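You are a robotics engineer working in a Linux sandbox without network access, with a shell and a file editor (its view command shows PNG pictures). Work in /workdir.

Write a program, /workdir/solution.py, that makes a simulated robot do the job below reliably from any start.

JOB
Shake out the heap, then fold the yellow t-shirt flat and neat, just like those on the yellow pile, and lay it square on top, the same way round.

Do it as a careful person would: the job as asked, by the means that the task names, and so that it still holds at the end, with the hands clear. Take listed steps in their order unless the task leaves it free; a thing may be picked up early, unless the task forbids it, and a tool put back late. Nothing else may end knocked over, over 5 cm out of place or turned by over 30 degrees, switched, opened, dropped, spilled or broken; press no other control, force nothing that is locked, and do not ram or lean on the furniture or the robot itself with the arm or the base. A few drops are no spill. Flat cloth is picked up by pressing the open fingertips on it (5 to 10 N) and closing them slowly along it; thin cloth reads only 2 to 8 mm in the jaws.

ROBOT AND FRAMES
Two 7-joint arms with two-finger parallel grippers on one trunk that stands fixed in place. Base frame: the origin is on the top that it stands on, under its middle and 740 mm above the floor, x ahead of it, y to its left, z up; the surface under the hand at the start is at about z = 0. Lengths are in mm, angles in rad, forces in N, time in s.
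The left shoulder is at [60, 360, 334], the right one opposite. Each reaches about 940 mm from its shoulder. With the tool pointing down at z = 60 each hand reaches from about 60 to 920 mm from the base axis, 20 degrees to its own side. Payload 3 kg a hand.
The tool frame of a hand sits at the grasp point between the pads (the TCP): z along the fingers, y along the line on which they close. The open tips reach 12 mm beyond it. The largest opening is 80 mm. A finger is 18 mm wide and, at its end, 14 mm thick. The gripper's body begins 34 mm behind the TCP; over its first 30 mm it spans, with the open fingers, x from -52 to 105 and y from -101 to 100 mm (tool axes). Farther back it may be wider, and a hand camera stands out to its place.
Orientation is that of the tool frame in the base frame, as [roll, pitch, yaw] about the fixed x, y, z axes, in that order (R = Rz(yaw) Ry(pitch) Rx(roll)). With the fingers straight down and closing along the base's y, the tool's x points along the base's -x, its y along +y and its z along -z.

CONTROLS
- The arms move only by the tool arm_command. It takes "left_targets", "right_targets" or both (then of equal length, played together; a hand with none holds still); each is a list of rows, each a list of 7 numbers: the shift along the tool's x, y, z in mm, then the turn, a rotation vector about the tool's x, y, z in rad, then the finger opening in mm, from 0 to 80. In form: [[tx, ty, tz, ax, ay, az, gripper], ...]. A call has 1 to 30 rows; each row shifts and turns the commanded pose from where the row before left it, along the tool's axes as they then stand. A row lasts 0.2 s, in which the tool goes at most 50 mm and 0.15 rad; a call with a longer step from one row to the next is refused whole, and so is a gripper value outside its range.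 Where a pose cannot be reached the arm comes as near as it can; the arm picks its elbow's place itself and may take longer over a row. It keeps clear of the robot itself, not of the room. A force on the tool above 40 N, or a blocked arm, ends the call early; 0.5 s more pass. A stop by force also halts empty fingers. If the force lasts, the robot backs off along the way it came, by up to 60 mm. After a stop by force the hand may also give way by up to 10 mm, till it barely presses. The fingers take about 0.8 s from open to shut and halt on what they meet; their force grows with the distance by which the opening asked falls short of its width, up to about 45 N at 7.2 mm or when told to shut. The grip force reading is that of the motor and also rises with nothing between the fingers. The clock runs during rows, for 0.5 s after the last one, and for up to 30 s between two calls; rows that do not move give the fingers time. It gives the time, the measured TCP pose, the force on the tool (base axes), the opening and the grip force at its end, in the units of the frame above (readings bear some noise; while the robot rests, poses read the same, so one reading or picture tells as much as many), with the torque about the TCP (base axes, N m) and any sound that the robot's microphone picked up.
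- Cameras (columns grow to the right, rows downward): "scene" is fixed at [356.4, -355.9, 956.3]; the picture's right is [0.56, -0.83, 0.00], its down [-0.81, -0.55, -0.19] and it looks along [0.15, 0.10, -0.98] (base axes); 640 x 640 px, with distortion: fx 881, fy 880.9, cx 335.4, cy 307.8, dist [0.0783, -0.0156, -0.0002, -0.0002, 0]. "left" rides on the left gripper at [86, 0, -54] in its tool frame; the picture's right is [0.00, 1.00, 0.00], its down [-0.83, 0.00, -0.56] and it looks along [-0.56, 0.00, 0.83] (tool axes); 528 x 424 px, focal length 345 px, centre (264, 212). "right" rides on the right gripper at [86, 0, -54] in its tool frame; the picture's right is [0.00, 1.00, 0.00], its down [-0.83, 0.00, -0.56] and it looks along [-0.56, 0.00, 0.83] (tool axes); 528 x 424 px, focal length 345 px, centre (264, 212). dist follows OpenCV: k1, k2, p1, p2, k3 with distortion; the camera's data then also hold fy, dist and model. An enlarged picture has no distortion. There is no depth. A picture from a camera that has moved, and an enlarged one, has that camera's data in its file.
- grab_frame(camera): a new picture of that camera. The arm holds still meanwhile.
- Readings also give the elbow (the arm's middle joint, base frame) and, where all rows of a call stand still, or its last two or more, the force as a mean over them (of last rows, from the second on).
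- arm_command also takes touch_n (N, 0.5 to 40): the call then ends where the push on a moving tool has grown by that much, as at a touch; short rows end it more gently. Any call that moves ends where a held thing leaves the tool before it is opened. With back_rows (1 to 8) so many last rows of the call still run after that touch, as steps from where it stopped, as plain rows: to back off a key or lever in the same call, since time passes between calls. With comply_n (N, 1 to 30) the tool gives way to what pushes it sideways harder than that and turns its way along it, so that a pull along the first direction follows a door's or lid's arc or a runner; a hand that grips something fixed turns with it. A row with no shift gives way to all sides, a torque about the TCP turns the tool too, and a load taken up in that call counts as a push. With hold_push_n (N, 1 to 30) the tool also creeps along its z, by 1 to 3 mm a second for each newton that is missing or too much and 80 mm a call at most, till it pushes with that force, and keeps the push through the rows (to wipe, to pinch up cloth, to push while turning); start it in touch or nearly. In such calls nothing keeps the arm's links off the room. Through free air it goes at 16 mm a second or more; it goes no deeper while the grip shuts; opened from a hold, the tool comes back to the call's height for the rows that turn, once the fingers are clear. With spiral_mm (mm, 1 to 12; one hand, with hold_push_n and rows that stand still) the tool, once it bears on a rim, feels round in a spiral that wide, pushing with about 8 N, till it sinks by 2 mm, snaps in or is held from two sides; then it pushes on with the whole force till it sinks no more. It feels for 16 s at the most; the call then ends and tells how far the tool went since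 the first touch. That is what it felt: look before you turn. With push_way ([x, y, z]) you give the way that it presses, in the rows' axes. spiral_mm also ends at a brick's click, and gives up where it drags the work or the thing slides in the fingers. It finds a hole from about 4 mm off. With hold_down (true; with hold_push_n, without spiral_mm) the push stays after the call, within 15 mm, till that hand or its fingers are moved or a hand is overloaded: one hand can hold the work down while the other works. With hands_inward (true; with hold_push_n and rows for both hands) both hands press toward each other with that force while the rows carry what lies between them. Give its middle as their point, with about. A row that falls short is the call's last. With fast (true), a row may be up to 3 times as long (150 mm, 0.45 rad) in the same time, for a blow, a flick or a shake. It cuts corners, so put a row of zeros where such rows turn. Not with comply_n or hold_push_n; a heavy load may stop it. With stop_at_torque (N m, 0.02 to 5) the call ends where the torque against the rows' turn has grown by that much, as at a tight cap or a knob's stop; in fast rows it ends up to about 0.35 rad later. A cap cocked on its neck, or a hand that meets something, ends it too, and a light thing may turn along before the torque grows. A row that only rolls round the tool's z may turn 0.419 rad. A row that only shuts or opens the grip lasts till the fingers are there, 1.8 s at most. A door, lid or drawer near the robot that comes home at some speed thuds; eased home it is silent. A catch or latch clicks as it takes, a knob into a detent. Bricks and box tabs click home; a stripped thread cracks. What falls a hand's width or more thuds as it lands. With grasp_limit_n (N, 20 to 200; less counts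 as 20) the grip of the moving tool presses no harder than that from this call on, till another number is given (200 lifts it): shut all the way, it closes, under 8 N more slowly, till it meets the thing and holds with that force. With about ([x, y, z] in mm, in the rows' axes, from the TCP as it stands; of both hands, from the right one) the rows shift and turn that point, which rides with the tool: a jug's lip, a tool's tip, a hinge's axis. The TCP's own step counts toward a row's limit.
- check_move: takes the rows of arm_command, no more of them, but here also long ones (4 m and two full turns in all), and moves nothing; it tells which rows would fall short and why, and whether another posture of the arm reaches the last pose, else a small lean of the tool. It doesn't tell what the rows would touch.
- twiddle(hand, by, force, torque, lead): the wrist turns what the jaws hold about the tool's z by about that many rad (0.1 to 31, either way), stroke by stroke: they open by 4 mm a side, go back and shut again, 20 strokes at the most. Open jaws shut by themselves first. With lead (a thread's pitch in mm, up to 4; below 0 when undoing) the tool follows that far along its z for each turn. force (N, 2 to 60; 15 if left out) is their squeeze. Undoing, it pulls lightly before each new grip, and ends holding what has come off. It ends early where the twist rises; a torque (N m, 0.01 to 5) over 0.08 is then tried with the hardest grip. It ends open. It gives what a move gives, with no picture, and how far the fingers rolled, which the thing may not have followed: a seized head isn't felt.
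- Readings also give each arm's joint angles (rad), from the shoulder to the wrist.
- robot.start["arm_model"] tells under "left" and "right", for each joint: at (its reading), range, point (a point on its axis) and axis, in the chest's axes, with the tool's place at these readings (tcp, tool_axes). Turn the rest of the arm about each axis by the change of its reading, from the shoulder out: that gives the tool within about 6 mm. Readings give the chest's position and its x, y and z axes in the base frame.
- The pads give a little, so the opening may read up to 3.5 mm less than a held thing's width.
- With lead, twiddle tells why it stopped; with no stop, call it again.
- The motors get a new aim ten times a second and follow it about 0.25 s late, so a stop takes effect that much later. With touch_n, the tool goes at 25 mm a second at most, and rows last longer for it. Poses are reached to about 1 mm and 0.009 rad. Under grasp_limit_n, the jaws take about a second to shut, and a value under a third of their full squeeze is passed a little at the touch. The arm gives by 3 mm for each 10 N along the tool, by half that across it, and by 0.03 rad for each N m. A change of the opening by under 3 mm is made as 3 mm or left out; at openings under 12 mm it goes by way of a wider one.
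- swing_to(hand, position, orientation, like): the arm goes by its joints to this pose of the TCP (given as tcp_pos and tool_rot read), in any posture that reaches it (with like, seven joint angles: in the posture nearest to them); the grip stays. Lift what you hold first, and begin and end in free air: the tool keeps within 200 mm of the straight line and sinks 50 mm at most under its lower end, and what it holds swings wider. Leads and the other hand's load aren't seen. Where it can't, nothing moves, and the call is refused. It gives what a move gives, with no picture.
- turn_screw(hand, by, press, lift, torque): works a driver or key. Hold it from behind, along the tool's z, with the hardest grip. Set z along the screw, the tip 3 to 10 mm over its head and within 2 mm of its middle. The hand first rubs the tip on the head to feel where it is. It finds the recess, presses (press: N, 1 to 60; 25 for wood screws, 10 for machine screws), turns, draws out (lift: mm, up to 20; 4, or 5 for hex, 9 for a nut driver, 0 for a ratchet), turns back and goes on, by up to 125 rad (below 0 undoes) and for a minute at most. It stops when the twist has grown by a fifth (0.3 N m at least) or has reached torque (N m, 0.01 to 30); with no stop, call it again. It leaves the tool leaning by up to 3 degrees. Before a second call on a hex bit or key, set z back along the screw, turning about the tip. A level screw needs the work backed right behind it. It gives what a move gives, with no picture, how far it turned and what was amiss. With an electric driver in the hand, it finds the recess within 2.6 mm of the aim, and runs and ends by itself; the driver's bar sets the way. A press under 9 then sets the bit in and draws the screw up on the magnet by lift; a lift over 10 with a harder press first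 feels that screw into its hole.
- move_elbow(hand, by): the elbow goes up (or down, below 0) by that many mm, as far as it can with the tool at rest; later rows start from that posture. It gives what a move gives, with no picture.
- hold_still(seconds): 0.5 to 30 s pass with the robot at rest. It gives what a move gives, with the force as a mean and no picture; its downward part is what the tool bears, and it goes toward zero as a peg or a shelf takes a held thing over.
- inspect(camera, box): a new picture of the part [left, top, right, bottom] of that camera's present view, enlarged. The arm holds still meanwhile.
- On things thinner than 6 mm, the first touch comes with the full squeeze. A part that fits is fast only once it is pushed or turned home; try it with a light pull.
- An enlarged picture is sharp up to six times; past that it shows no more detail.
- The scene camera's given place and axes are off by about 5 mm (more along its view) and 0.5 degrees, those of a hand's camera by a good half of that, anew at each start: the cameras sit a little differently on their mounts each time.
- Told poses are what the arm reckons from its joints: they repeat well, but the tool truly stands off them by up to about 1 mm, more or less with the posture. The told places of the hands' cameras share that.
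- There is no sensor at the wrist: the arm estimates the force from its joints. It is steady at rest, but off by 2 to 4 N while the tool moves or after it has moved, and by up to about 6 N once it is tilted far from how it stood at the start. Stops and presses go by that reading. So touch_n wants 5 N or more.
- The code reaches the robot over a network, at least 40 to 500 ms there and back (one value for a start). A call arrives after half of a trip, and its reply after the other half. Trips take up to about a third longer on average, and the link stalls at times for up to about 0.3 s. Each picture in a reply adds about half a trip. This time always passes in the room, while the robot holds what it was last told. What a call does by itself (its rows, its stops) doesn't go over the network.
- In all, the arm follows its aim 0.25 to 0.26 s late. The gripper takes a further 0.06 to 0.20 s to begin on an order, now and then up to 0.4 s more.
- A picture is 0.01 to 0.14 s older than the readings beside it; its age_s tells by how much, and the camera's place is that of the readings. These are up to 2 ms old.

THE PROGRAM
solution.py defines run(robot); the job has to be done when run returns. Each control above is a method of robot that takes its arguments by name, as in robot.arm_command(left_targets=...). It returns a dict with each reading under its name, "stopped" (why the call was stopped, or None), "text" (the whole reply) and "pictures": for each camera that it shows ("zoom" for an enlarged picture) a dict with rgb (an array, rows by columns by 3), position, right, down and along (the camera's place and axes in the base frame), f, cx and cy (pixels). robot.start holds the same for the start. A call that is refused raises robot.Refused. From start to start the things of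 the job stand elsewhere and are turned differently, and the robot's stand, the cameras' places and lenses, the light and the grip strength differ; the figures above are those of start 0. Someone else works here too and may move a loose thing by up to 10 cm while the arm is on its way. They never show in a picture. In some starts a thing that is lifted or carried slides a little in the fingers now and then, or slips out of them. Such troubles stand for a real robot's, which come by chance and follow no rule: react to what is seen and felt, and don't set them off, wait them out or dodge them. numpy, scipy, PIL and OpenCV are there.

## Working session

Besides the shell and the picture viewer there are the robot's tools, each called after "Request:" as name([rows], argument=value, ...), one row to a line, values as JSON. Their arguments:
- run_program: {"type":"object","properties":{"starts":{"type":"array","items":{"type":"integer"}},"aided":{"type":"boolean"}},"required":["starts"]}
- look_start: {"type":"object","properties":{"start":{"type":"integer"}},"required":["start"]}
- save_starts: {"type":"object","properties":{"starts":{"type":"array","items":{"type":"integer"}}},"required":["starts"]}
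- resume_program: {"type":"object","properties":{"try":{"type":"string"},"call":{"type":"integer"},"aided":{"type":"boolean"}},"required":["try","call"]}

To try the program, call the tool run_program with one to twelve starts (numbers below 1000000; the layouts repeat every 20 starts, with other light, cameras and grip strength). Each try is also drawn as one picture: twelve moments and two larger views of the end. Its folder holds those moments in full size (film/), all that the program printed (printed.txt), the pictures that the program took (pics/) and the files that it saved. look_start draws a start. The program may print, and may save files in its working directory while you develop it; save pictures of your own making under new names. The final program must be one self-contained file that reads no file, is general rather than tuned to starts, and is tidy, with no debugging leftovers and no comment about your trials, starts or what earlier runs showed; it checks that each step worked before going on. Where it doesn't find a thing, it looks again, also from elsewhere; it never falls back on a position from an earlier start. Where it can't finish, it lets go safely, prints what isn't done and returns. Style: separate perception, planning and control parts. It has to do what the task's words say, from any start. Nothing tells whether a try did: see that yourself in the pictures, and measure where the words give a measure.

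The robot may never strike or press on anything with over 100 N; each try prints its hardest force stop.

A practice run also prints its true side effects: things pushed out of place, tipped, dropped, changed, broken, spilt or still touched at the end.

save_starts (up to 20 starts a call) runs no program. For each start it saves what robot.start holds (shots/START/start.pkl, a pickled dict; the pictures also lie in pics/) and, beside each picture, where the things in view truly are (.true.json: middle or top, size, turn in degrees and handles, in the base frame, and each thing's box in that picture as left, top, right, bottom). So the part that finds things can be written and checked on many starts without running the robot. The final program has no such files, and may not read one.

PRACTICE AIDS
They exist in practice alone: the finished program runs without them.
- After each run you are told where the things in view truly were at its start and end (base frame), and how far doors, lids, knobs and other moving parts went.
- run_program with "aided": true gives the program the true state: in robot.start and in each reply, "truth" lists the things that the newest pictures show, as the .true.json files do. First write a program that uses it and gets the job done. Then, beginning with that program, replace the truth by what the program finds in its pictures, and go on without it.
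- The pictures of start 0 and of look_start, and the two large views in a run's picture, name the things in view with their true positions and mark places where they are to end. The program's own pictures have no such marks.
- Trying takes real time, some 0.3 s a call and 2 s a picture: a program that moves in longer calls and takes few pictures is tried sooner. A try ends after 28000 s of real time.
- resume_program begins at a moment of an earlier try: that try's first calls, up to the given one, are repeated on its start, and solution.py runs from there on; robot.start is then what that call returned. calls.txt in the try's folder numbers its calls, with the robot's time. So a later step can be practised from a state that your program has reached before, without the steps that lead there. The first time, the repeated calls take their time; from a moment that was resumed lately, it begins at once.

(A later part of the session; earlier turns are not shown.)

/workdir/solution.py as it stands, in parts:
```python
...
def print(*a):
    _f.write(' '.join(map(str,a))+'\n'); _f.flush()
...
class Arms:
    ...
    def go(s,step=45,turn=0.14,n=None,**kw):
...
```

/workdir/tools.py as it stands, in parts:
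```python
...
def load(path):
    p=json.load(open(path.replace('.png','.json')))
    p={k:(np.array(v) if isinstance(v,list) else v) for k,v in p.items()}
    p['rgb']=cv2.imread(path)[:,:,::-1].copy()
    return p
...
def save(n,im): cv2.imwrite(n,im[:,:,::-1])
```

View /workdir/view/a.png

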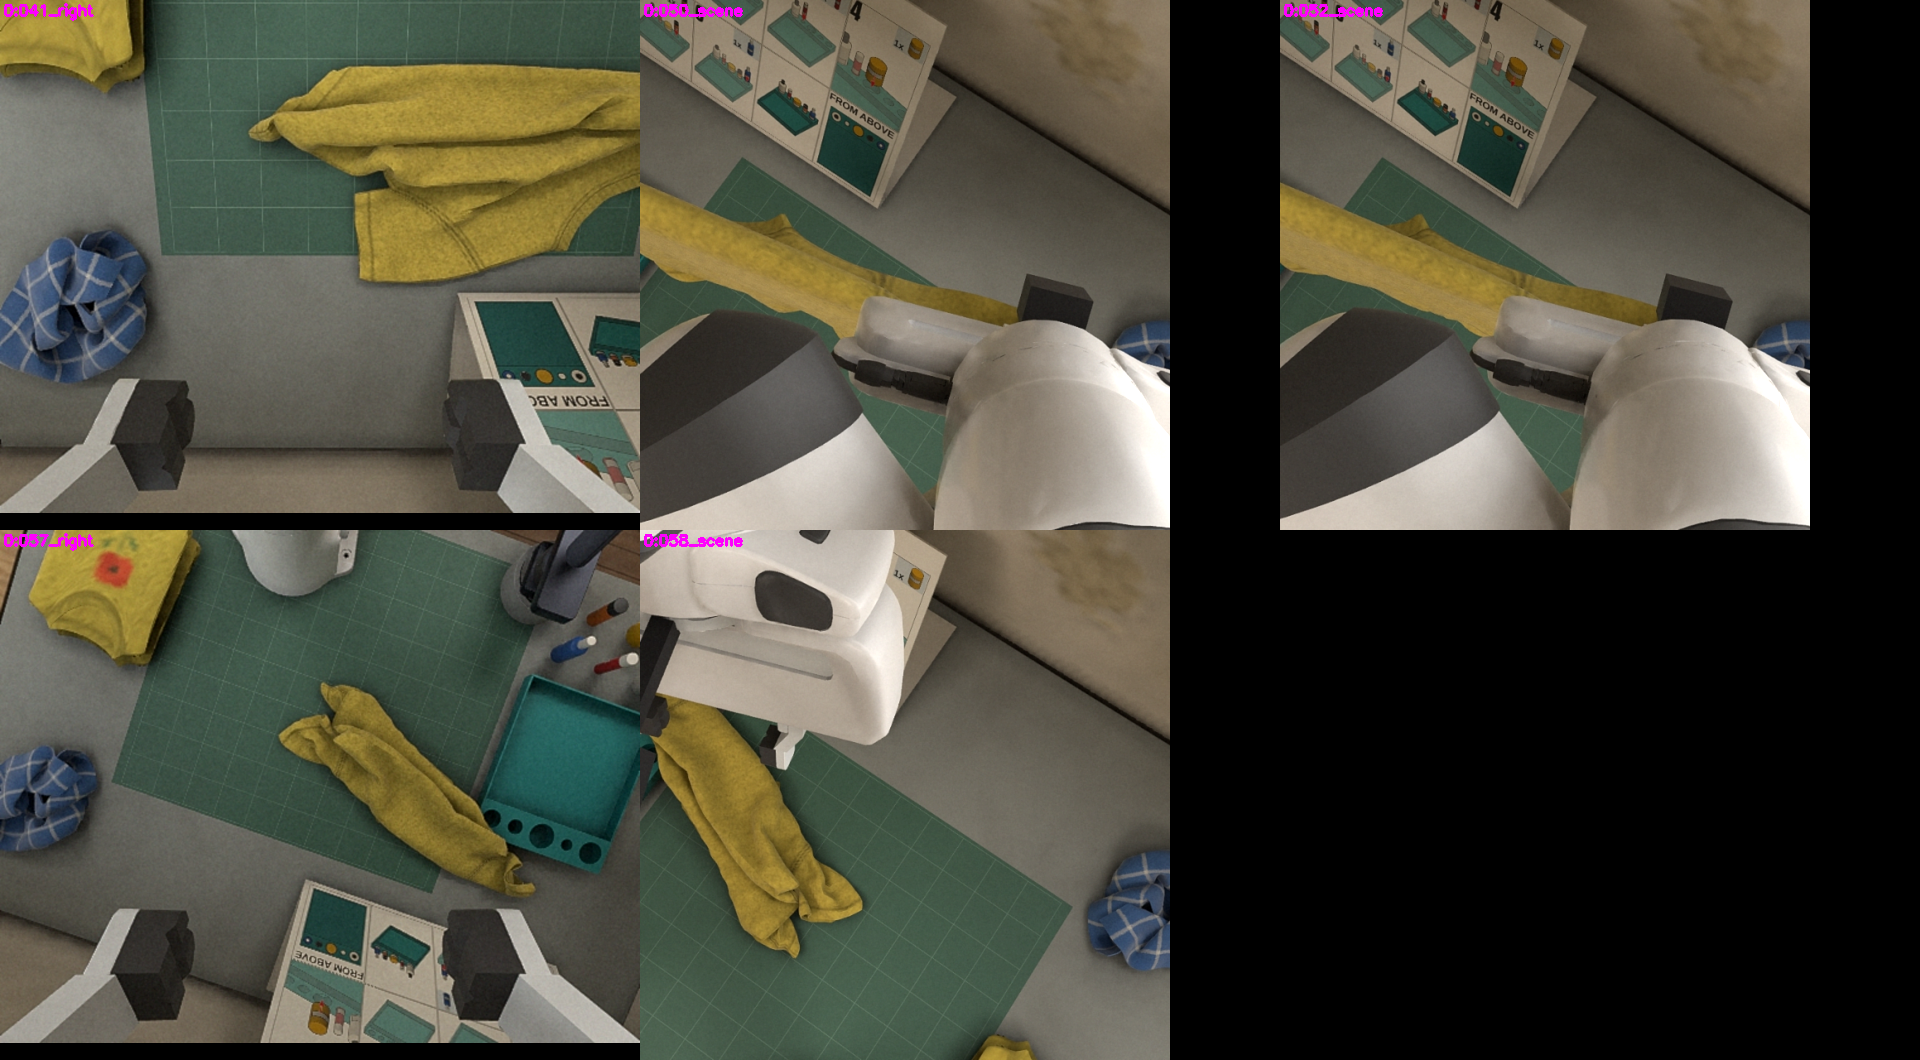

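```bash
mkdir -p /workdir/src; cd /workdir; cat > src/a_control.py <<'EOF'
import numpy as np
import cv2
from scipy.spatial.transform import Rotation

HANDS = ("left", "right")
SHOULDER = {"left": np.array([60.0, 360.0, 334.0]), "right": np.array([60.0, -360.0, 334.0])}


class Setback(Exception):
    """A step did not work; the hands let go and the shirt is looked at anew."""


def unit(v):
    v = np.asarray(v, float)
    return v / max(np.linalg.norm(v), 1e-9)


def heading(v):
    return float(np.degrees(np.arctan2(v[1], v[0])))


def direction(degrees):
    return np.array([np.cos(np.radians(degrees)), np.sin(np.radians(degrees))])


def left_of(v):
    return np.array([-v[1], v[0]])


def wrap(degrees, period=360.0):
    return (degrees + period / 2) % period - period / 2


def at(xy, z):
    return np.array([xy[0], xy[1], z], float)


def pose(xy, z, yaw, pitch=0.0, roll=0.0):
    """A hand's pose. With all angles 0 the fingers point down, close along y and the camera is on
    the -x side; pitch leans the fingers toward the camera's side, roll toward the hand's left."""
    return np.array([xy[0], xy[1], z, yaw, pitch, roll], float)


def tool_axes(p):
    return Rotation.from_euler("ZYX", p[3:], degrees=True).as_matrix() @ np.diag([-1.0, 1.0, -1.0])


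class Arms:
    """Moves the hands through poses and keeps their last readings."""

    def __init__(self, robot):
        self.robot = robot
        self.readings = robot.start
        self.opening = {h: 80.0 if self.width(h) > 20 else 0.0 for h in HANDS}
        self.yaw = {h: 0.0 for h in HANDS}
        self.yaw = {h: self.pose(h)[3] for h in HANDS}

    def width(self, hand):
        return self.readings[hand + "_gripper_width"]

    def axes(self, hand):
        return Rotation.from_euler("xyz", self.readings[hand + "_tool_rot"]).as_matrix()

    def pose(self, hand):
        turn = Rotation.from_matrix(self.axes(hand) @ np.diag([-1.0, 1.0, -1.0]))
        yaw, pitch, roll = turn.as_euler("ZYX", degrees=True)
        yaw = self.yaw[hand] + wrap(yaw - self.yaw[hand])
        return np.array([*self.readings[hand + "_tcp_pos"], yaw, pitch, roll])

    def send(self, rows, **options):
        self.readings = self.robot.arm_command(**{h + "_targets": r for h, r in rows.items()}, **options)
        for hand in rows:
            self.opening[hand] = rows[hand][-1][6]
        return self.readings["stopped"]

    def follow(self, *legs):
        """Runs legs (poses by hand, with 'speed' in mm/s, 'rows' at least and 'open' in mm) in one go."""
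        hands = [h for h in HANDS if any(h in leg for leg in legs)]
        now = {h: self.pose(h) for h in hands}
        grip = {h: self.opening[h] for h in hands}
        rows = {h: [] for h in hands}
        samples = {h: [] for h in hands}
        for leg in legs:
            goal = {h: np.asarray(leg.get(h, now[h]), float) for h in hands}
            step = leg.get("speed", 240.0) * 0.2
            turn = min(24.0, max(8.0, step / 5.5))
            count = leg.get("rows", 1)
            for h in hands:
                change = goal[h] - now[h]
                count = max(count, int(np.ceil(np.linalg.norm(change[:3]) / step)),
                            int(np.ceil(np.abs(change[3:]).sum() / turn)))
                if h in leg and "open" in leg:
                    grip[h] = float(leg["open"])
            for h in hands:
                for k in range(1, count + 1):
                    a, b = (now[h] + (goal[h] - now[h]) * i / count for i in (k - 1, k))
                    axes = tool_axes(a)
                    spin = Rotation.from_matrix(axes.T @ tool_axes(b)).as_rotvec()
                    rows[h].append([*(axes.T @ (b[:3] - a[:3])).tolist(), *spin.tolist(), grip[h]])
                    samples[h].append(b)
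            now = goal
        total = len(rows[hands[0]])
        for first in range(0, total, 30):
            part = {h: rows[h][first:first + 30] for h in hands}
            every = np.array([r for h in hands for r in part[h]])
            fast = bool(np.linalg.norm(every[:, :3], axis=1).max() > 49.5
                        or np.linalg.norm(every[:, 3:6], axis=1).max() > 0.149)
            stopped = self.send(part, **({"fast": True} if fast else {}))
            aim = {h: samples[h][min(first + 30, total) - 1] for h in hands}
            for h in hands:
                self.yaw[h] = aim[h][3]
            if stopped:
                raise Setback(stopped)
            for h in hands:
                if np.linalg.norm(self.pose(h)[:3] - aim[h][:3]) > 15:
                    raise Setback("the %s hand fell short" % h)

    def pinch(self, grips, opening=40.0, push=6.0):
        """Presses the open fingertips on the cloth at the given poses and closes them along it."""
        above = {h: g + [0, 0, 110, 0, 0, 0] for h, g in grips.items()}
        near = {h: g + [0, 0, 7, 0, 0, 0] for h, g in grips.items()}
        self.follow(dict(above, speed=550, open=opening), dict(above), dict(near))
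        for attempt in range(3):
            for hands in self._push_groups(grips):
                way = (self.axes(hands[0]).T @ [0, 0, -1.0]).tolist()
                still = [[0, 0, 0, 0, 0, 0, opening]] * 4
                close = [[0, 0, 0, 0, 0, 0, float(w)] for w in CLOSE(opening)]
                stopped = self.send({h: still + close for h in hands}, hold_push_n=push, push_way=way)
                if stopped:
                    raise Setback(stopped)
            return

    @staticmethod
    def _push_groups(grips):
        hands = list(grips)
        if len(hands) == 2 and np.abs(grips["left"][4:] - grips["right"][4:]).max() > 12:
            return [[h] for h in hands]
        return [hands]

    def raised(self, hand, by):
        return self.pose(hand) + [0, 0, by, 0, 0, 0]

    def let_go(self, hands, opening=40.0):
        here = {h: self.pose(h) for h in hands}
        self.follow(dict(here, open=opening), dict({h: self.raised(h, 110) for h in hands}, speed=280))

    def picture(self, camera):
        return self.robot.grab_frame(camera=camera)["pictures"][camera]

def CLOSE(opening):
    return [opening/2, 0]
EOF
cat > src/b_see.py <<'EOF'


# ---------------------------------------------------------------- perception

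MAP_X, MAP_Y = (-60, 760), (-780, 160)


def project(picture, points):
    d = np.asarray(points, float) - picture["position"]
    depth = np.maximum(d @ picture["along"], 1e-6)
    return (picture["cx"] + picture["f"] * (d @ picture["right"]) / depth,
            picture["cy"] + picture["f"] * (d @ picture["down"]) / depth)


def plan_view(picture, z):
    """The picture laid out on the plane at height z: one pixel a millimetre, column = x, row = y."""
    x, y = np.meshgrid(np.arange(*MAP_X), np.arange(*MAP_Y))
    u, v = project(picture, np.dstack([x, y, np.full(x.shape, z)]))
    return cv2.remap(np.ascontiguousarray(picture["rgb"]), u.astype("f4"), v.astype("f4"), cv2.INTER_LINEAR)


MAP_ORIGIN = np.array([MAP_X[0], MAP_Y[0]], float)


def disc(radius):
    return cv2.getStructuringElement(cv2.MORPH_ELLIPSE, (2 * radius + 1, 2 * radius + 1))


def yellow(rgb):
    r, g, b = cv2.split(cv2.GaussianBlur(rgb, (0, 0), 0.8).astype("f4") + 1)
    return ((np.minimum(r, g) - b) / np.maximum(r, g) > 0.3) & (r > 0.9 * g) & (g > 18)


def red(rgb):
    r, g, b = cv2.split(cv2.GaussianBlur(rgb, (0, 0), 1.0).astype("f4") + 1)
    return (r > 1.7 * g) & (r > 1.7 * b) & (r > 35)


class Patch:
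    """A connected piece of yellow cloth in a plan view."""

    def __init__(self, contour, view):
        self.outline = contour[:, 0] + MAP_ORIGIN
        self.mask = np.zeros(view.shape[:2], "u1")
        cv2.drawContours(self.mask, [contour], 0, 1, -1)
        self.area = float(self.mask.sum())
        self.centre = np.argwhere(self.mask).mean(0)[::-1] + MAP_ORIGIN
        self.view = view

    def inward(self, point, radius=40):
        """The direction from an outline point into the cloth."""
        inside = np.argwhere(self.mask)[:, ::-1] + MAP_ORIGIN - point
        return unit(inside[np.linalg.norm(inside, axis=1) < radius].mean(0))

    def fill(self, point, radius=40):
        inside = np.argwhere(self.mask)[:, ::-1] + MAP_ORIGIN - point
        return (np.linalg.norm(inside, axis=1) < radius).sum() / (np.pi * radius ** 2)

    def farthest_from(self, point):
        return self.outline[np.linalg.norm(self.outline - point, axis=1).argmax()]

    def extreme(self, way):
        return self.outline[(self.outline @ way).argmax()]


def cloth_patches(picture, z=4.0, without=None):
    view = plan_view(picture, z)
    mask = (yellow(view) | red(view)).astype("u1")
    if without is not None:
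        mask[without > 0] = 0
    mask = cv2.morphologyEx(cv2.morphologyEx(mask, cv2.MORPH_CLOSE, disc(2)), cv2.MORPH_OPEN, disc(3))
    contours, _ = cv2.findContours(mask, cv2.RETR_EXTERNAL, cv2.CHAIN_APPROX_NONE)
    return [Patch(c, view) for c in contours if cv2.contourArea(c) > 12000]
EOF
cat > src/c_plan.py <<'EOF'


# ---------------------------------------------------------------- planning

SURVEY = pose((430, -240), 500, 0, 34)
PARK = pose((400, 300), 420, -30)
# Low, clear table between the arms, as a polygon; the hands' bodies stay over it.
ROOM = np.array([(60, -40), (120, 70), (120, 300), (535, 300), (535, -190), (725, -190), (725, -740), (-50, -740),
                 (-50, -490), (165, -470), (165, -260), (60, -230)], "f4")
HAND_OUTLINE = np.array([(105, 30, -34), (105, -30, -34), (32, 100, -34), (32, -100, -34), (-32, 100, -34),
                         (-32, -100, -34), (-52, 0, -34)], float)


def wrist_reach(hand, p):
    """How far the wrist's centre lies from the shoulder."""
    fingers = tool_axes(p)[:, 2]
    flange = p[:3] - 207 * fingers
    out = at(unit((flange - SHOULDER[hand])[:2]), 0)
    return np.linalg.norm(flange - 88 * unit(out - (out @ fingers) * fingers) - SHOULDER[hand])


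def plan_pinch(hand, point, closing, yaw_near=None):
    """The pose in which the hand best pinches at a point, closing along a heading; and its cost."""
    bearing = heading(point - SHOULDER[hand][:2])
    best = (np.inf, None)
    for swerve in (0, 15, -15, 30, -30, 45, -45, 60, -60, 90):
        for half_turn in (0, 180):
            yaw = bearing + wrap(closing - 90 + swerve + half_turn - bearing)
            if abs(yaw - bearing) > 125:
                continue
            for pitch in (0, 10, 20, 30, 40, -10):
                lean = np.radians(pitch)
                p = pose(point + direction(yaw) * 8 * np.sin(lean), 12 * np.cos(lean) + 9 * abs(np.sin(lean)) + 2, yaw, pitch)
                reach = [wrist_reach(hand, p + [0, 0, z, 0, 0, 0]) for z in (0, 60, 120)]
                if min(reach) < 235 or max(reach) > 700:
                    continue
                body = p[:3] + HAND_OUTLINE @ tool_axes(p).T
                room = min(cv2.pointPolygonTest(ROOM, (float(x), float(y)), True) for x, y, _ in body)
                cost = abs(swerve) + 0.6 * abs(pitch) + 0.1 * abs(yaw - (bearing if yaw_near is None else yaw_near)) + 3 * max(0, -room)
                if cost < best[0]:
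                    best = (cost, p)
    return best[1], best[0]


def tip_pinch(hand, cloth, tip, inset=20):
    inward = cloth.inward(tip)
    grip, _ = plan_pinch(hand, tip + inset * inward, heading(inward) + 90)
    if grip is None:
        raise Setback("the %s hand cannot reach the cloth" % hand)
    return grip
EOF
cat > src/d_job.py <<'EOF'


class Job:
    def __init__(self, robot):
        self.arms = Arms(robot)
        self.pile_mask = None

    def survey(self, name=''):
        arms = self.arms
        arms.follow(dict(left=PARK, right=SURVEY, speed=550, open=80), dict(right=SURVEY))
        picture = arms.picture("right")
        patches = cloth_patches(picture)
        patches = [p for p in patches if p.centre[1] > -500]
        if not patches:
            raise Setback("no shirt in view")
        cloth = max(patches, key=lambda p: p.area)
        note('look', name, 'area', cloth.area)
        return cloth

    def holding(self, hands):
        for h in hands:
            if self.arms.width(h) < 1.0:
                raise Setback("nothing in the %s hand" % h)

    def shake(self, poses, stroke, times=2):
        away = {h: p + [*stroke, 0, 0, 0] for h, p in poses.items()}
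        return [dict(away, speed=745), dict(away), dict(poses, speed=745), dict(poses)] * times

    def hang_and_lay(self, grip):
        arms = self.arms
        arms.pinch({"right": grip})
        self.holding(["right"])
        top = pose((340, -130), 640, 35, -10)
        end = np.array([560.0, -440.0])
        way = direction(125)
        arms.follow(dict(right=grip + [0, 0, 150, 0, 0, 0], speed=400), dict(right=top, speed=500),
                    *self.shake({"right": top}, (0, 0, -145), 3))
        arms.follow(dict(right=pose(end + 500 * way, 530, 35, 0), speed=300), dict(right=pose(end + 500 * way, 530, 35, 0), rows=2),
                    dict(right=pose(end + 40 * way, 40, 0, 0), speed=300), dict(right=pose(end, 25, 0, 0)))
        self.holding(["right"])
        arms.let_go(["right"])

    def pair(self, centre, axis, span, z, twist, pitch=(0, 0)):
        half = direction(axis) * span / 2
        return dict(left=pose(centre + half, z, axis + twist["left"], pitch[0]),
                    right=pose(centre - half, z, axis + twist["right"], pitch[1]))

    def take_two(self, grips):
        self.arms.pinch(grips)
        self.holding(HANDS)
        line = (grips["left"] - grips["right"])[:2]
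        axis = 90 + wrap(heading(line) - 90)
        return (grips["left"] + grips["right"])[:2] / 2, axis, np.linalg.norm(line), {h: grips[h][3] - axis for h in HANDS}

    def spread(self, grips, depth, laid):
        """Lifts by two points, shakes, and lays the cloth down trailing away from the robot."""
        arms = self.arms
        centre, axis, span, twist = self.take_two(grips)
        end, axis2 = np.array([262.0, -232.0]), 110
        out = direction(axis2 - 90)
        def fit(h, centre, z):
            return None
        twist2 = {"left": np.clip(axis2 + twist["left"], -130, 10) - axis2, "right": np.clip(axis2 + twist["right"], -30, 30) - axis2}
        top = self.pair(end + 150 * out, axis2, span, depth + 150, twist2)
        arms.follow(dict(self.pair(centre, axis, span, 150, twist, (grips["left"][4], grips["right"][4])), speed=350), dict(top, speed=350),
                    *self.shake(top, (0, 0, -120), 2))
        start = self.pair(end + (laid + 30) * out, axis2, span, depth + 30, twist2)
        low = self.pair(end, axis2, span, max(depth - laid, 30), twist2, (0, 20))
        arms.follow(dict(start), dict(start, rows=2), dict(low), self.pair(end, axis2, span, 30, twist2, (0, 20)))
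        self.holding(HANDS)
        arms.let_go(HANDS)
        return low["left"][:2], low["right"][:2], out

    def run(self):
        arms = self.arms
        cloth = self.survey('heap')
        hull = cv2.convexHull(cloth.outline.astype("f4"))[:, 0]
        def merit(p):
            return cloth.fill(p) * 200 + plan_pinch("right", p + 20 * cloth.inward(p), heading(cloth.inward(p)) + 90)[1] * 0.5
        tips = cv2.approxPolyDP(hull[:, None], 6, True)[:, 0]
        tip = min(tips, key=merit)
        for k in range(4):
            note('hang from', tip)
            self.hang_and_lay(tip_pinch("right", cloth, tip))
            cloth = self.survey('cone')
            apex = cloth.extreme(direction(-55))
            tip = cloth.farthest_from(apex)
            length = np.linalg.norm(tip - apex)
            note('length', length, apex, tip)
            if length > 485:
                break
        a, b, out = self.spread({"left": tip_pinch("left", cloth, tip), "right": tip_pinch("right", cloth, apex)}, 270, 250)
        cloth = self.survey('diag')
        along = unit(a - b)
        ends = {"left": cloth.extreme(along), "right": cloth.extreme(-along)}
        third = cloth.extreme(out)
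        share = (third - ends["right"]) @ along / ((ends["left"] - ends["right"]) @ along)
        note('third', third, share, (third - b) @ out)
        ends["left" if share > 0.5 else "right"] = third
        a, b, out = self.spread({h: tip_pinch(h, cloth, ends[h]) for h in HANDS}, 330, 200)
        cloth = self.survey('top')
        along = unit(a - b)
        ends = {"left": cloth.extreme(unit(1.5 * out + along)), "right": cloth.extreme(unit(1.5 * out - along))}
        note('hem', ends, np.linalg.norm(ends["left"] - ends["right"]))
        self.hem_lay(cloth, ends)
        cloth = self.survey('flat')

    def hem_lay(self, cloth, ends):
        arms = self.arms
        along = unit(ends["left"] - ends["right"])
        inward = left_of(along) * np.sign(left_of(along) @ (cloth.centre - ends["left"]))
        grips = {}
        for h, sign in (("left", -1), ("right", 1)):
            grips[h] = plan_pinch(h, ends[h] + sign * 18 * along + 12 * inward, heading(inward), heading(along) + (180 if h == "left" else 0) - (360 if h == 'left' else 0))[0]
        note('hem grips', grips)
        centre, axis, span, twist = self.take_two(grips)
        theta = -65
        u = direction(theta)
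        hem = np.array([311.0, -58.0])
        twist2 = {"left": twist["left"], "right": twist["right"]}
        top = self.pair(np.array([400.0, -200.0]), 70, span, 540, twist2, (-20, 0))
        arms.follow(dict(self.pair(centre, axis, span, 150, twist), speed=350), dict(top, speed=350), *self.shake(top, (0, 0, -110), 2))
        arms.picture("left"); arms.picture("right"); arms.picture("scene")
        start = self.pair(hem + 400 * u, 45, span, 420, twist2, (0, 10))
        start["left"][3:] = (-55 , -75, 0)
        mid = self.pair(hem + 200 * u, 28, span, 220, twist2, (0, 25))
        mid["left"][3:] = (-80 , -25, 0)
        low = self.pair(hem + 10 * u, 25, span, 25, twist2, (0, 25))
        low["left"][3] = -110
        arms.follow(dict(start), dict(start, rows=2), dict(mid), dict(low))
        self.holding(HANDS)
        arms.let_go(HANDS)


def run(robot):
    Job(robot).run()
EOF
cat > src/dev.py <<'EOF'


import time as _t, json as _j, traceback as _tb
_log=open('log.txt','w')
def _f(x):
    if isinstance(x,dict): return '{'+' '.join(f'{k}:{_f(v)}' for k,v in x.items())+'}'
    if isinstance(x,(list,tuple,np.ndarray)): return '['+' '.join(_f(v) for v in x)+']'
    if isinstance(x,(float,np.floating)): return '%.0f'%x if abs(x)>=20 else '%.2f'%x
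    return str(x)
def note(*a):
    _log.write(' '.join(_f(x) for x in a)+'\n'); _log.flush()
class _Spy:
    def __init__(s,r): s._r=r; s.start=r.start; s.Refused=r.Refused; s.n=0; s.t0=_t.time()
    def __getattr__(s,name):
        def call(**kw):
            r=getattr(s._r,name)(**kw); s.n+=1
            if 'left_tcp_pos' in r:
                hs=[h for h in HANDS if h+'_targets' in kw] or HANDS
                note(' #%d t=%.1f/%d'%(s.n,r['t'],_t.time()-s.t0),'PUSH' if 'hold_push_n' in kw else '',*[f"{h[0]}{_f(r[h+'_tcp_pos'])} w{r[h+'_gripper_width']} F{np.round(r[h+'_ft_force']).astype(int).tolist()} q3={r[h+'_joint angles'][2]:.1f}" for h in hs],(r['stopped'] or '')[:110],*[l[:200] for l in r['text'].split('\n') if 'out of reach' in l or 'sound' in l or 'heard' in l])
            elif 'truth' in r:
                T=r['truth']; T=T['things'] if isinstance(T,dict) else T
                for t in T:
                    if t['name']=='yellow t-shirt': note(' #%d TRUE'%s.n,kw.get('camera'),t.get('own_corners'),t.get('neck'),t.get('lies_open'),t.get('top_z'),'box',t.get('corners'))
            return r
        return call
_run=run
def run(robot):
    try: _run(_Spy(robot))
    except Exception as e:
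        note('EXC',_tb.format_exc()[-600:]); print('EXC',repr(e)[:150])
EOF
cat > build.sh <<'EOF'
cd /workdir; cat src/a_control.py src/b_see.py src/c_plan.py src/d_job.py $1 src/dev.py > solution.py
EOF
cat > mock.py <<'EOF'
"""Kinematics-only stand-in for the robot, to check paths offline."""
import numpy as np,kin,copy
from scipy.spatial.transform import Rotation as Rot
def segd(a,b,c,d):
    s=np.linspace(0,1,9)[:,None]; P=a+(b-a)*s; Q=c+(d-c)*s
    return np.linalg.norm(P[:,None]-Q[None],axis=2).min()
class Mock:
    class Refused(Exception): pass
    def __init__(s,pics=None,verbose=True):
        s.A={'left':kin.L,'right':kin.Rr}; s.q={h:a.q0.copy() for h,a in s.A.items()}; s.w={h:80. for h in s.A}; s.t=0
        s.cmd={h:s.A[h].fk(s.q[h])[:2] for h in s.A}; s.start=s.read(); s.pics=pics; s.verbose=verbose; s.bad=0
    def read(s):
        r={'t':s.t,'stopped':None,'text':''}
        for h in s.A:
            p,R,_,_=s.A[h].fk(s.q[h]); r[h+'_tcp_pos']=p.tolist(); r[h+'_tool_rot']=Rot.from_matrix(R).as_euler('xyz').tolist()
            r[h+'_gripper_width']=max(s.w[h],3.); r[h+'_ft_force']=[0,0,0]; r[h+'_joint angles']=s.q[h].tolist()
        return r
    def caps(s,h):
        p,R,P,_=s.A[h].fk(s.q[h]); z=R[:,2]
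        return [(P[0]*[1,1,0],P[0],80),(P[0],P[3],75),(P[3],P[4],62),(P[4],p-207*z,55),(p-250*z,p-100*z,50),(p-66*z-70*R[:,1],p-66*z+70*R[:,1],34),(p-60*z,p-60*z+85*R[:,0],25)]
    def arm_command(s,left_targets=None,right_targets=None,fast=False,**kw):
        T={h:t for h,t in(('left',left_targets),('right',right_targets)) if t}; n=len(next(iter(T.values()))); assert n<=30
        err={h:0 for h in T}; mar={h:(9,0) for h in T}; gap=(1e9,); own={h:1e9 for h in T}; jump=0
        for i in range(n):
            for h in T:
                r=T[h][i]; k=3 if fast else 1
                assert np.linalg.norm(r[:3])<=50*k and np.linalg.norm(r[3:6])<=.15*k and 0<=r[6]<=80,r
                p,R=s.cmd[h]; p=p+R@r[:3]; R=R@Rot.from_rotvec(r[3:6]).as_matrix(); s.cmd[h]=(p,R); s.w[h]=r[6]
                q0=s.q[h]; s.q[h],ep,er=s.A[h].ik(p,R,s.q[h],25); err[h]=max(err[h],ep,er*200); jump=max(jump,np.abs(s.q[h]-q0).max())
                m=np.minimum(s.q[h]-s.A[h].lim[:,0],s.A[h].lim[:,1]-s.q[h]); mar[h]=min(mar[h],(round(m.min(),2),int(m.argmin())+1))
                C=s.caps(h); own[h]=min(own[h],min(segd(a[0],a[1],b[0],b[1])-a[2]-b[2] for a in C[:2] for b in C[4:]))
            Cl,Cr=s.caps('left'),s.caps('right')
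            gap=min(gap,min((round(segd(a[0],a[1],b[0],b[1])-a[2]-b[2]),i,ia,ib) for ia,a in enumerate(Cl) for ib,b in enumerate(Cr)))
        s.t+=n*.2+.5
        flag=max(err.values())>3 or min(m[0] for m in mar.values())<0.05 or gap[0]<25 or min(own.values())<20
        s.bad+=flag
        if s.verbose or flag: print('BAD ' if flag else '    ','t=%.1f'%s.t,n,{h[0]:(s.cmd[h][0].round().astype(int).tolist(),'err %.0f'%err[h],'mar %.2f j%d'%mar[h],'own %.0f'%own[h],'q3 %.1f'%s.q[h][2]) for h in T},'gap',gap,'jump %.2f'%jump)
        return s.read()
    def grab_frame(s,camera): return {'pictures':{camera:None}}
EOF
cat > t_mock.py <<'EOF'
import numpy as np,cv2,mock,os
os.system('sh build.sh'); os.chdir('/tmp')
G={}; exec(open('/workdir/solution.py').read(),G)
def patch(poly):
    m=np.zeros((940,820),'u1'); cv2.fillPoly(m,[(np.array(poly)-G['MAP_ORIGIN']).astype('i4')],1)
    c=cv2.findContours(m,cv2.RETR_EXTERNAL,cv2.CHAIN_APPROX_NONE)[0][0]; return G['Patch'](c,np.zeros((940,820,3),'u1'))
for diag in ([(170,5),(350,-470),(500,-230),(540,-270),(430,-120)],[(170,5),(350,-470),(450,-220),(470,-70),(400,-40)]):
  seq=[[(214,-361),(305,-461),(426,-356),(342,-251)],[(572,-456),(380,-100),(270,-20),(200,-100)],diag,[(170,5),(350,-470),(380,-350),(500,-291),(384,-15),(300,-40)],[(170,5),(350,-470),(500,-291)]]
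  it=iter(seq); G['cloth_patches']=lambda p:[patch(next(it))]
  G['_run'](mock.Mock()); print()
EOF
python3 t_mock.py; cat /tmp/log.txt
```

```text
     t=1.7 6 {'l': ([400, 300, 420], 'err 0', 'mar 0.56 j4', 'own 199', 'q3 -0.2'), 'r': ([430, -240, 500], 'err 0', 'mar 0.45 j4', 'own 193', 'q3 0.5')} gap (336, 2, 5, 5) jump 0.36
     t=3.8 8 {'r': ([406, -354, 21], 'err 0', 'mar 0.14 j4', 'own 157', 'q3 0.1')} gap (380, 0, 5, 5) jump 0.53
     t=5.5 6 {'r': ([406, -354, 21], 'err 0', 'mar 0.23 j4', 'own 157', 'q3 0.1')} gap (537, 0, 5, 1) jump 0.01
     t=10.0 20 {'r': ([340, -130, 640], 'err 0', 'mar 0.15 j4', 'own 145', 'q3 0.4')} gap (267, 8, 5, 5) jump 0.63
     t=14.1 18 {'r': ([560, -440, 25], 'err 0', 'mar 0.33 j4', 'own 182', 'q3 0.1')} gap (205, 2, 5, 5) jump 0.17
     t=15.2 3 {'r': ([560, -440, 135], 'err 0', 'mar 0.66 j4', 'own 286', 'q3 0.2')} gap (547, 0, 5, 1) jump 0.15
     t=16.7 5 {'l': ([400, 300, 420], 'err 0', 'mar 0.56 j4', 'own 199', 'q3 -0.1'), 'r': ([430, -240, 500], 'err 0', 'mar 0.69 j4', 'own 220', 'q3 0.3')} gap (359, 3, 5, 5) jump 0.40
     t=19.0 9 {'l': ([272, -40, 21], 'err 0', 'mar 0.29 j4', 'own 166', 'q3 0.1'), 'r': ([560, -440, 21], 'err 0', 'mar 0.65 j4', 'own 246', 'q3 0.1')} gap (229, 7, 5, 0) jump 0.33
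     t=20.7 6 {'l': ([272, -40, 21], 'err 0', 'mar 0.53 j4', 'own 266', 'q3 0.1'), 'r': ([560, -440, 21], 'err 0', 'mar 0.70 j4', 'own 285', 'q3 0.0')} gap (229, 0, 5, 0) jump 0.00
     t=24.2 15 {'l': ([319, 51, 420], 'err 0', 'mar 0.46 j4', 'own 240', 'q3 0.0'), 'r': ([487, -412, 420], 'err 0', 'mar 0.54 j4', 'own 250', 'q3 0.0')} gap (229, 1, 5, 0) jump 0.33
     t=27.9 16 {'l': ([178, 0, 30], 'err 0', 'mar 0.26 j4', 'own 201', 'q3 0.1'), 'r': ([346, -464, 30], 'err 0', 'mar 0.28 j4', 'own 141', 'q3 -0.1')} gap (244, 14, 3, 0) jump 0.15
     t=29.0 3 {'l': ([178, 0, 140], 'err 0', 'mar 0.24 j4', 'own 201', 'q3 0.3'), 'r': ([346, -464, 140], 'err 0', 'mar 0.25 j4', 'own 141', 'q3 -0.1')} gap (243, 1, 3, 0) jump 0.21
     t=30.7 6 {'l': ([400, 300, 420], 'err 0', 'mar 0.15 j4', 'own 130', 'q3 -0.1'), 'r': ([430, -240, 500], 'err 0', 'mar 0.34 j4', 'own 150', 'q3 0.2')} gap (310, 0, 5, 0) jump 0.31
     t=33.0 9 {'l': ([185, -12, 23], 'err 0', 'mar 0.31 j4', 'own 137', 'q3 0.3'), 'r': ([528, -256, 22], 'err 0', 'mar 0.60 j4', 'own 252', 'q3 0.1')} gap (161, 5, 4, 2) jump 0.31
     t=34.7 6 {'l': ([185, -12, 23], 'err 0', 'mar 0.54 j4', 'own 234', 'q3 0.3'), 'r': ([528, -256, 22], 'err 0', 'mar 0.65 j4', 'own 286', 'q3 0.1')} gap (169, 3, 4, 2) jump 0.01
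     t=38.4 16 {'l': ([331, 17, 480], 'err 0', 'mar 0.51 j4', 'own 228', 'q3 0.0'), 'r': ([475, -378, 480], 'err 0', 'mar 0.59 j4', 'own 248', 'q3 -0.1')} gap (156, 1, 4, 2) jump 0.31
     t=42.1 16 {'l': ([190, -34, 30], 'err 0', 'mar 0.36 j4', 'own 227', 'q3 0.1'), 'r': ([334, -430, 30], 'err 0', 'mar 0.17 j4', 'own 121', 'q3 -0.1')} gap (208, 12, 5, 0) jump 0.14
     t=43.2 3 {'l': ([190, -34, 140], 'err 0', 'mar 0.36 j4', 'own 227', 'q3 0.3'), 'r': ([334, -430, 140], 'err 0', 'mar 0.18 j4', 'own 121', 'q3 -0.2')} gap (207, 2, 5, 0) jump 0.23
     t=44.9 6 {'l': ([400, 300, 420], 'err 0', 'mar 0.21 j4', 'own 137', 'q3 -0.2'), 'r': ([430, -240, 500], 'err 0', 'mar 0.29 j4', 'own 138', 'q3 0.0')} gap (271, 0, 5, 0) jump 0.32
     t=47.8 12 {'l': ([380, -36, 21], 'err 0', 'mar 0.41 j4', 'own 188', 'q3 0.1'), 'r': ([482, -279, 21], 'err 0', 'mar 0.40 j4', 'own 231', 'q3 -0.1')} gap (133, 11, 3, 2) jump 0.42
     t=49.5 6 {'l': ([380, -36, 21], 'err 0', 'mar 0.71 j4', 'own 286', 'q3 0.1'), 'r': ([482, -279, 21], 'err 0', 'mar 0.46 j4', 'own 247', 'q3 -0.1')} gap (133, 0, 3, 2) jump 0.00
     t=53.2 16 {'l': ([445, -76, 540], 'err 0', 'mar 0.67 j4', 'own 296', 'q3 0.0'), 'r': ([355, -324, 540], 'err 0', 'mar 0.37 j4', 'own 173', 'q3 -0.0')} gap (138, 0, 3, 2) jump 0.33
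     t=59.7 30 {'l': ([446, -35, 53], 'err 0', 'mar 0.20 j6', 'own 210', 'q3 -0.2'), 'r': ([208, -148, 53], 'err 0', 'mar 0.08 j4', 'own 68', 'q3 0.5')} gap (31, 29, 2, 4) jump 0.45
BAD  t=60.4 1 {'l': ([435, -11, 25], 'err 0', 'mar 0.78 j4', 'own 291', 'q3 -0.2'), 'r': ([196, -123, 25], 'err 0', 'mar 0.21 j4', 'own 128', 'q3 0.5')} gap (22, 0, 2, 4) jump 0.15
BAD  t=61.5 3 {'l': ([435, -11, 135], 'err 0', 'mar 0.73 j4', 'own 291', 'q3 -0.3'), 'r': ([196, -123, 135], 'err 0', 'mar 0.18 j4', 'own 128', 'q3 0.5')} gap (22, 0, 2, 4) jump 0.25
     t=63.2 6 {'l': ([400, 300, 420], 'err 0', 'mar 0.46 j4', 'own 199', 'q3 -0.4'), 'r': ([430, -240, 500], 'err 0', 'mar 0.28 j4', 'own 135', 'q3 0.1')} gap (75, 0, 3, 4) jump 0.33

     t=1.7 6 {'l': ([400, 300, 420], 'err 0', 'mar 0.56 j4', 'own 199', 'q3 -0.2'), 'r': ([430, -240, 500], 'err 0', 'mar 0.45 j4', 'own 193', 'q3 0.5')} gap (336, 2, 5, 5) jump 0.36
     t=3.8 8 {'r': ([406, -354, 21], 'err 0', 'mar 0.14 j4', 'own 157', 'q3 0.1')} gap (380, 0, 5, 5) jump 0.53
     t=5.5 6 {'r': ([406, -354, 21], 'err 0', 'mar 0.23 j4', 'own 157', 'q3 0.1')} gap (537, 0, 5, 1) jump 0.01
     t=10.0 20 {'r': ([340, -130, 640], 'err 0', 'mar 0.15 j4', 'own 145', 'q3 0.4')} gap (267, 8, 5, 5) jump 0.63
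     t=14.1 18 {'r': ([560, -440, 25], 'err 0', 'mar 0.33 j4', 'own 182', 'q3 0.1')} gap (205, 2, 5, 5) jump 0.17
     t=15.2 3 {'r': ([560, -440, 135], 'err 0', 'mar 0.66 j4', 'own 286', 'q3 0.2')} gap (547, 0, 5, 1) jump 0.15
     t=16.7 5 {'l': ([400, 300, 420], 'err 0', 'mar 0.56 j4', 'own 199', 'q3 -0.1'), 'r': ([430, -240, 500], 'err 0', 'mar 0.69 j4', 'own 220', 'q3 0.3')} gap (359, 3, 5, 5) jump 0.40
     t=19.0 9 {'l': ([272, -40, 21], 'err 0', 'mar 0.29 j4', 'own 166', 'q3 0.1'), 'r': ([560, -440, 21], 'err 0', 'mar 0.65 j4', 'own 246', 'q3 0.1')} gap (229, 7, 5, 0) jump 0.33
     t=20.7 6 {'l': ([272, -40, 21], 'err 0', 'mar 0.53 j4', 'own 266', 'q3 0.1'), 'r': ([560, -440, 21], 'err 0', 'mar 0.70 j4', 'own 285', 'q3 0.0')} gap (229, 0, 5, 0) jump 0.00
     t=24.2 15 {'l': ([319, 51, 420], 'err 0', 'mar 0.46 j4', 'own 240', 'q3 0.0'), 'r': ([487, -412, 420], 'err 0', 'mar 0.54 j4', 'own 250', 'q3 0.0')} gap (229, 1, 5, 0) jump 0.33
     t=27.9 16 {'l': ([178, 0, 30], 'err 0', 'mar 0.26 j4', 'own 201', 'q3 0.1'), 'r': ([346, -464, 30], 'err 0', 'mar 0.28 j4', 'own 141', 'q3 -0.1')} gap (244, 14, 3, 0) jump 0.15
     t=29.0 3 {'l': ([178, 0, 140], 'err 0', 'mar 0.24 j4', 'own 201', 'q3 0.3'), 'r': ([346, -464, 140], 'err 0', 'mar 0.25 j4', 'own 141', 'q3 -0.1')} gap (243, 1, 3, 0) jump 0.21
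     t=30.7 6 {'l': ([400, 300, 420], 'err 0', 'mar 0.15 j4', 'own 130', 'q3 -0.1'), 'r': ([430, -240, 500], 'err 0', 'mar 0.34 j4', 'own 150', 'q3 0.2')} gap (310, 0, 5, 0) jump 0.31
     t=33.2 10 {'l': ([453, -80, 21], 'err 0', 'mar 0.50 j4', 'own 196', 'q3 0.1'), 'r': ([350, -453, 23], 'err 0', 'mar 0.13 j4', 'own 134', 'q3 -0.0')} gap (224, 5, 6, 6) jump 0.35
     t=34.9 6 {'l': ([453, -80, 21], 'err 0', 'mar 0.61 j7', 'own 300', 'q3 0.0')} gap (224, 0, 6, 6) jump 0.03
     t=36.6 6 {'r': ([350, -453, 23], 'err 0', 'mar 0.25 j4', 'own 134', 'q3 -0.0')} gap (224, 0, 6, 6) jump 0.00
     t=40.5 17 {'l': ([337, 1, 480], 'err 0', 'mar 0.71 j4', 'own 288', 'q3 0.0'), 'r': ([469, -362, 480], 'err 0', 'mar 0.12 j4', 'own 134', 'q3 0.0')} gap (182, 5, 5, 6) jump 0.34
     t=44.2 16 {'l': ([196, -50, 30], 'err 0', 'mar 0.41 j4', 'own 249', 'q3 0.1'), 'r': ([328, -414, 30], 'err 0', 'mar 0.14 j4', 'own 113', 'q3 -0.1')} gap (169, 12, 5, 0) jump 0.14
     t=45.3 3 {'l': ([196, -50, 140], 'err 0', 'mar 0.41 j4', 'own 249', 'q3 0.1'), 'r': ([328, -414, 140], 'err 0', 'mar 0.15 j4', 'own 113', 'q3 -0.2')} gap (169, 0, 5, 0) jump 0.23
     t=47.0 6 {'l': ([400, 300, 420], 'err 0', 'mar 0.23 j4', 'own 149', 'q3 -0.5'), 'r': ([430, -240, 500], 'err 0', 'mar 0.28 j4', 'own 133', 'q3 0.1')} gap (244, 0, 5, 0) jump 0.32
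     t=49.9 12 {'l': ([380, -36, 21], 'err 0', 'mar 0.42 j4', 'own 188', 'q3 -0.2'), 'r': ([482, -279, 21], 'err 0', 'mar 0.40 j4', 'own 230', 'q3 -0.1')} gap (135, 11, 3, 2) jump 0.41
     t=51.6 6 {'l': ([380, -36, 21], 'err 0', 'mar 0.72 j4', 'own 286', 'q3 -0.1'), 'r': ([482, -279, 21], 'err 0', 'mar 0.46 j4', 'own 247', 'q3 -0.1')} gap (135, 0, 3, 2) jump 0.00
     t=55.3 16 {'l': ([445, -76, 540], 'err 0', 'mar 0.67 j4', 'own 296', 'q3 -0.2'), 'r': ([355, -324, 540], 'err 0', 'mar 0.37 j4', 'own 173', 'q3 -0.0')} gap (139, 0, 3, 2) jump 0.33
     t=61.8 30 {'l': ([446, -35, 53], 'err 0', 'mar 0.43 j6', 'own 216', 'q3 -0.2'), 'r': ([208, -148, 53], 'err 0', 'mar 0.08 j4', 'own 68', 'q3 0.5')} gap (30, 29, 2, 4) jump 0.47
BAD  t=62.5 1 {'l': ([435, -11, 25], 'err 0', 'mar 0.78 j4', 'own 291', 'q3 -0.2'), 'r': ([196, -123, 25], 'err 0', 'mar 0.21 j4', 'own 128', 'q3 0.5')} gap (21, 0, 2, 4) jump 0.15
BAD  t=63.6 3 {'l': ([435, -11, 135], 'err 0', 'mar 0.73 j4', 'own 291', 'q3 -0.3'), 'r': ([196, -123, 135], 'err 0', 'mar 0.18 j4', 'own 128', 'q3 0.5')} gap (21, 0, 2, 4) jump 0.25
     t=65.3 6 {'l': ([400, 300, 420], 'err 0', 'mar 0.46 j4', 'own 199', 'q3 -0.4'), 'r': ([430, -240, 500], 'err 0', 'mar 0.28 j4', 'own 135', 'q3 0.1')} gap (75, 0, 3, 4) jump 0.33

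look heap area 22395
hang from [426 -356]
look cone area 39705
length 530 [572 -456] [270 -20]
look diag area 68521
third [540 -270] 0.24 248
look top area 70868
hem {left:[384 -15.00] right:[500 -291]} 299
hem grips {left:[380 -36 14.00 -67 0.00 0.00] right:[482 -279 14.00 113 0.00 0.00]}
look flat area 52228
look heap area 22395
hang from [426 -356]
look cone area 39705
length 530 [572 -456] [270 -20]
look diag area 71966
third [470 -70] 0.66 251
look top area 70868
hem {left:[384 -15.00] right:[500 -291]} 299
hem grips {left:[380 -36 14.00 -67 0.00 0.00] right:[482 -279 14.00 113 0.00 0.00]}
look flat area 52228
```

```bash
cd /workdir; python3 - <<'EOF'
s=open('src/d_job.py').read()
s=s.replace("""        patches = cloth_patches(picture)
        patches = [p for p in patches if p.centre[1] > -500]
""","""        patches = cloth_patches(picture, without=self.pile.hides(picture, 4.0))
""")
s=s.replace("""        cloth = self.survey('heap')
""","""        global VAR
        VAR = int(abs(arms.pose('left')[0]) * 10) % 3
        note('variant', VAR)
        arms.follow(dict({h: np.maximum(arms.pose(h), [-np.inf, -np.inf, 370, -np.inf, -np.inf, -np.inf]) for h in HANDS}, speed=500),
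                    dict(left=PARK, right=pose((250, -550), 380, 0, 34), speed=500), dict(left=PARK))
        self.pile = find_pile(arms.picture("right"))
        note('pile', self.pile.centre, self.pile.heading, self.pile.size)
        cloth = self.survey('heap')
""")
s=s.replace("hem = np.array([311.0, -58.0])","hem = np.array([320.0, -45.0])")
s=s.replace("""mid = self.pair(hem + 200 * u, 28, span, 220, twist2, (0, 25))""","""mid = self.pair(hem + 200 * u, 28, span, 220, twist2, (0, 15))""")
s=s.replace("""low = self.pair(hem + 10 * u, 25, span, 25, twist2, (0, 25))""","""low = self.pair(hem + 10 * u, 25, span, 22, twist2, (0, 10))""")
open('src/d_job.py','w').write(s)
s=open('src/a_control.py').read()
s=s.replace("""close = [[0, 0, 0, 0, 0, 0, float(w)] for w in CLOSE(opening)]""","close = CLOSE(opening)")
s=s[:s.index("def CLOSE")]+'''
VAR=0
def CLOSE(opening):
    if VAR==0: return [[0,0,0,0,0,0,0.]]
    if VAR==1: return [[0,0,0,0,0,0,opening/2],[0,0,0,0,0,0,0.]]
    return [[0.3*(-1)**i,0,0,0,0,0,float(w)] for i,w in enumerate(np.linspace(opening,0,7)[1:])]+[[0,0,0,0,0,0,0.]]
'''
open('src/a_control.py','w').write(s)
open('src/b_see.py','a').write('''

class Pile:
    def __init__(self, patch, top):
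        (x, y), size, angle = cv2.minAreaRect(patch.outline.astype("f4"))
        self.centre, self.top = np.array([x, y]), top
        self.size = np.sort(size)
        self.heading = angle + (0 if size[0] > size[1] else 90)
        self.outline = cv2.convexHull(patch.outline.astype("f4"))[:, 0]

    def hides(self, picture, z):
        """What the pile covers of that picture's plan view at height z."""
        eye = picture["position"]
        shadow = [eye[:2] + (self.outline - eye[:2]) * (eye[2] - z) / (eye[2] - h) for h in (0, self.top)]
        mask = np.zeros((MAP_Y[1] - MAP_Y[0], MAP_X[1] - MAP_X[0]), "u1")
        cv2.fillConvexPoly(mask, cv2.convexHull((np.vstack(shadow) - MAP_ORIGIN).astype("i4")), 1)
        return cv2.dilate(mask, disc(7))


def find_pile(picture):
    patches = cloth_patches(picture, 40.0)
    return Pile(max(patches, key=lambda p: (red(p.view) & (p.mask > 0)).sum()), 42.0)
''')
s=open('t_mock.py').read()
s=s.replace("G['cloth_patches']=lambda p:[patch(next(it))]","G['cloth_patches']=lambda p,**k:[patch(next(it))]; G['find_pile']=lambda p:type('P',(),dict(centre=0,heading=0,size=0,hides=lambda *a:None))()").replace("mock.Mock()","mock.Mock(verbose=False)")
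open('t_mock.py','w').write(s)
EOF
python3 t_mock.py; cat > t_see.py <<'EOF'
import os,sys,numpy as np,cv2,tools
def lib():
    os.system('sh /workdir/build.sh'); d=os.getcwd(); os.chdir('/tmp'); G={}; exec(open('/workdir/solution.py').read(),G); os.chdir(d); return G
if __name__=='__main__':
  G=lib(); ims=[]
  for f in ['runs/003_start1/pics/004_right.png','runs/003_start1/pics/006_right.png','runs/007_start0/pics/057_right.png','runs/006_start2/pics/024_left.png','runs/006_start1/pics/010_right.png','runs/007_start0/pics/041_right.png']:
    p=tools.load(f); v=G['plan_view'](p,4); m=G['yellow'](v)|G['red'](v); o=v.copy(); o[m]=o[m]//2+[0,0,120]
    for P in G['cloth_patches'](p): cv2.polylines(o,[(P.outline-G['MAP_ORIGIN']).astype('i4')],True,(255,0,0),2)
    ims.append(cv2.resize(o.transpose(1,0,2)[::-1,::-1],None,fx=.6,fy=.6))
  tools.save('view/a.png',np.vstack([np.hstack(ims[:3]),np.hstack(ims[3:])]))
EOF
python3 t_see.py
```

```text
BAD  t=65.4 30 {'l': ([455, -22, 50], 'err 0', 'mar 0.44 j6', 'own 215', 'q3 -0.2'), 'r': ([217, -135, 50], 'err 11', 'mar 0.00 j4', 'own 66', 'q3 0.5')} gap (81, 29, 2, 3) jump 0.62

BAD  t=68.5 30 {'l': ([455, -22, 50], 'err 0', 'mar 0.47 j6', 'own 218', 'q3 -0.2'), 'r': ([217, -135, 50], 'err 10', 'mar 0.00 j4', 'own 66', 'q3 0.5')} gap (80, 29, 2, 3) jump 0.47
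```

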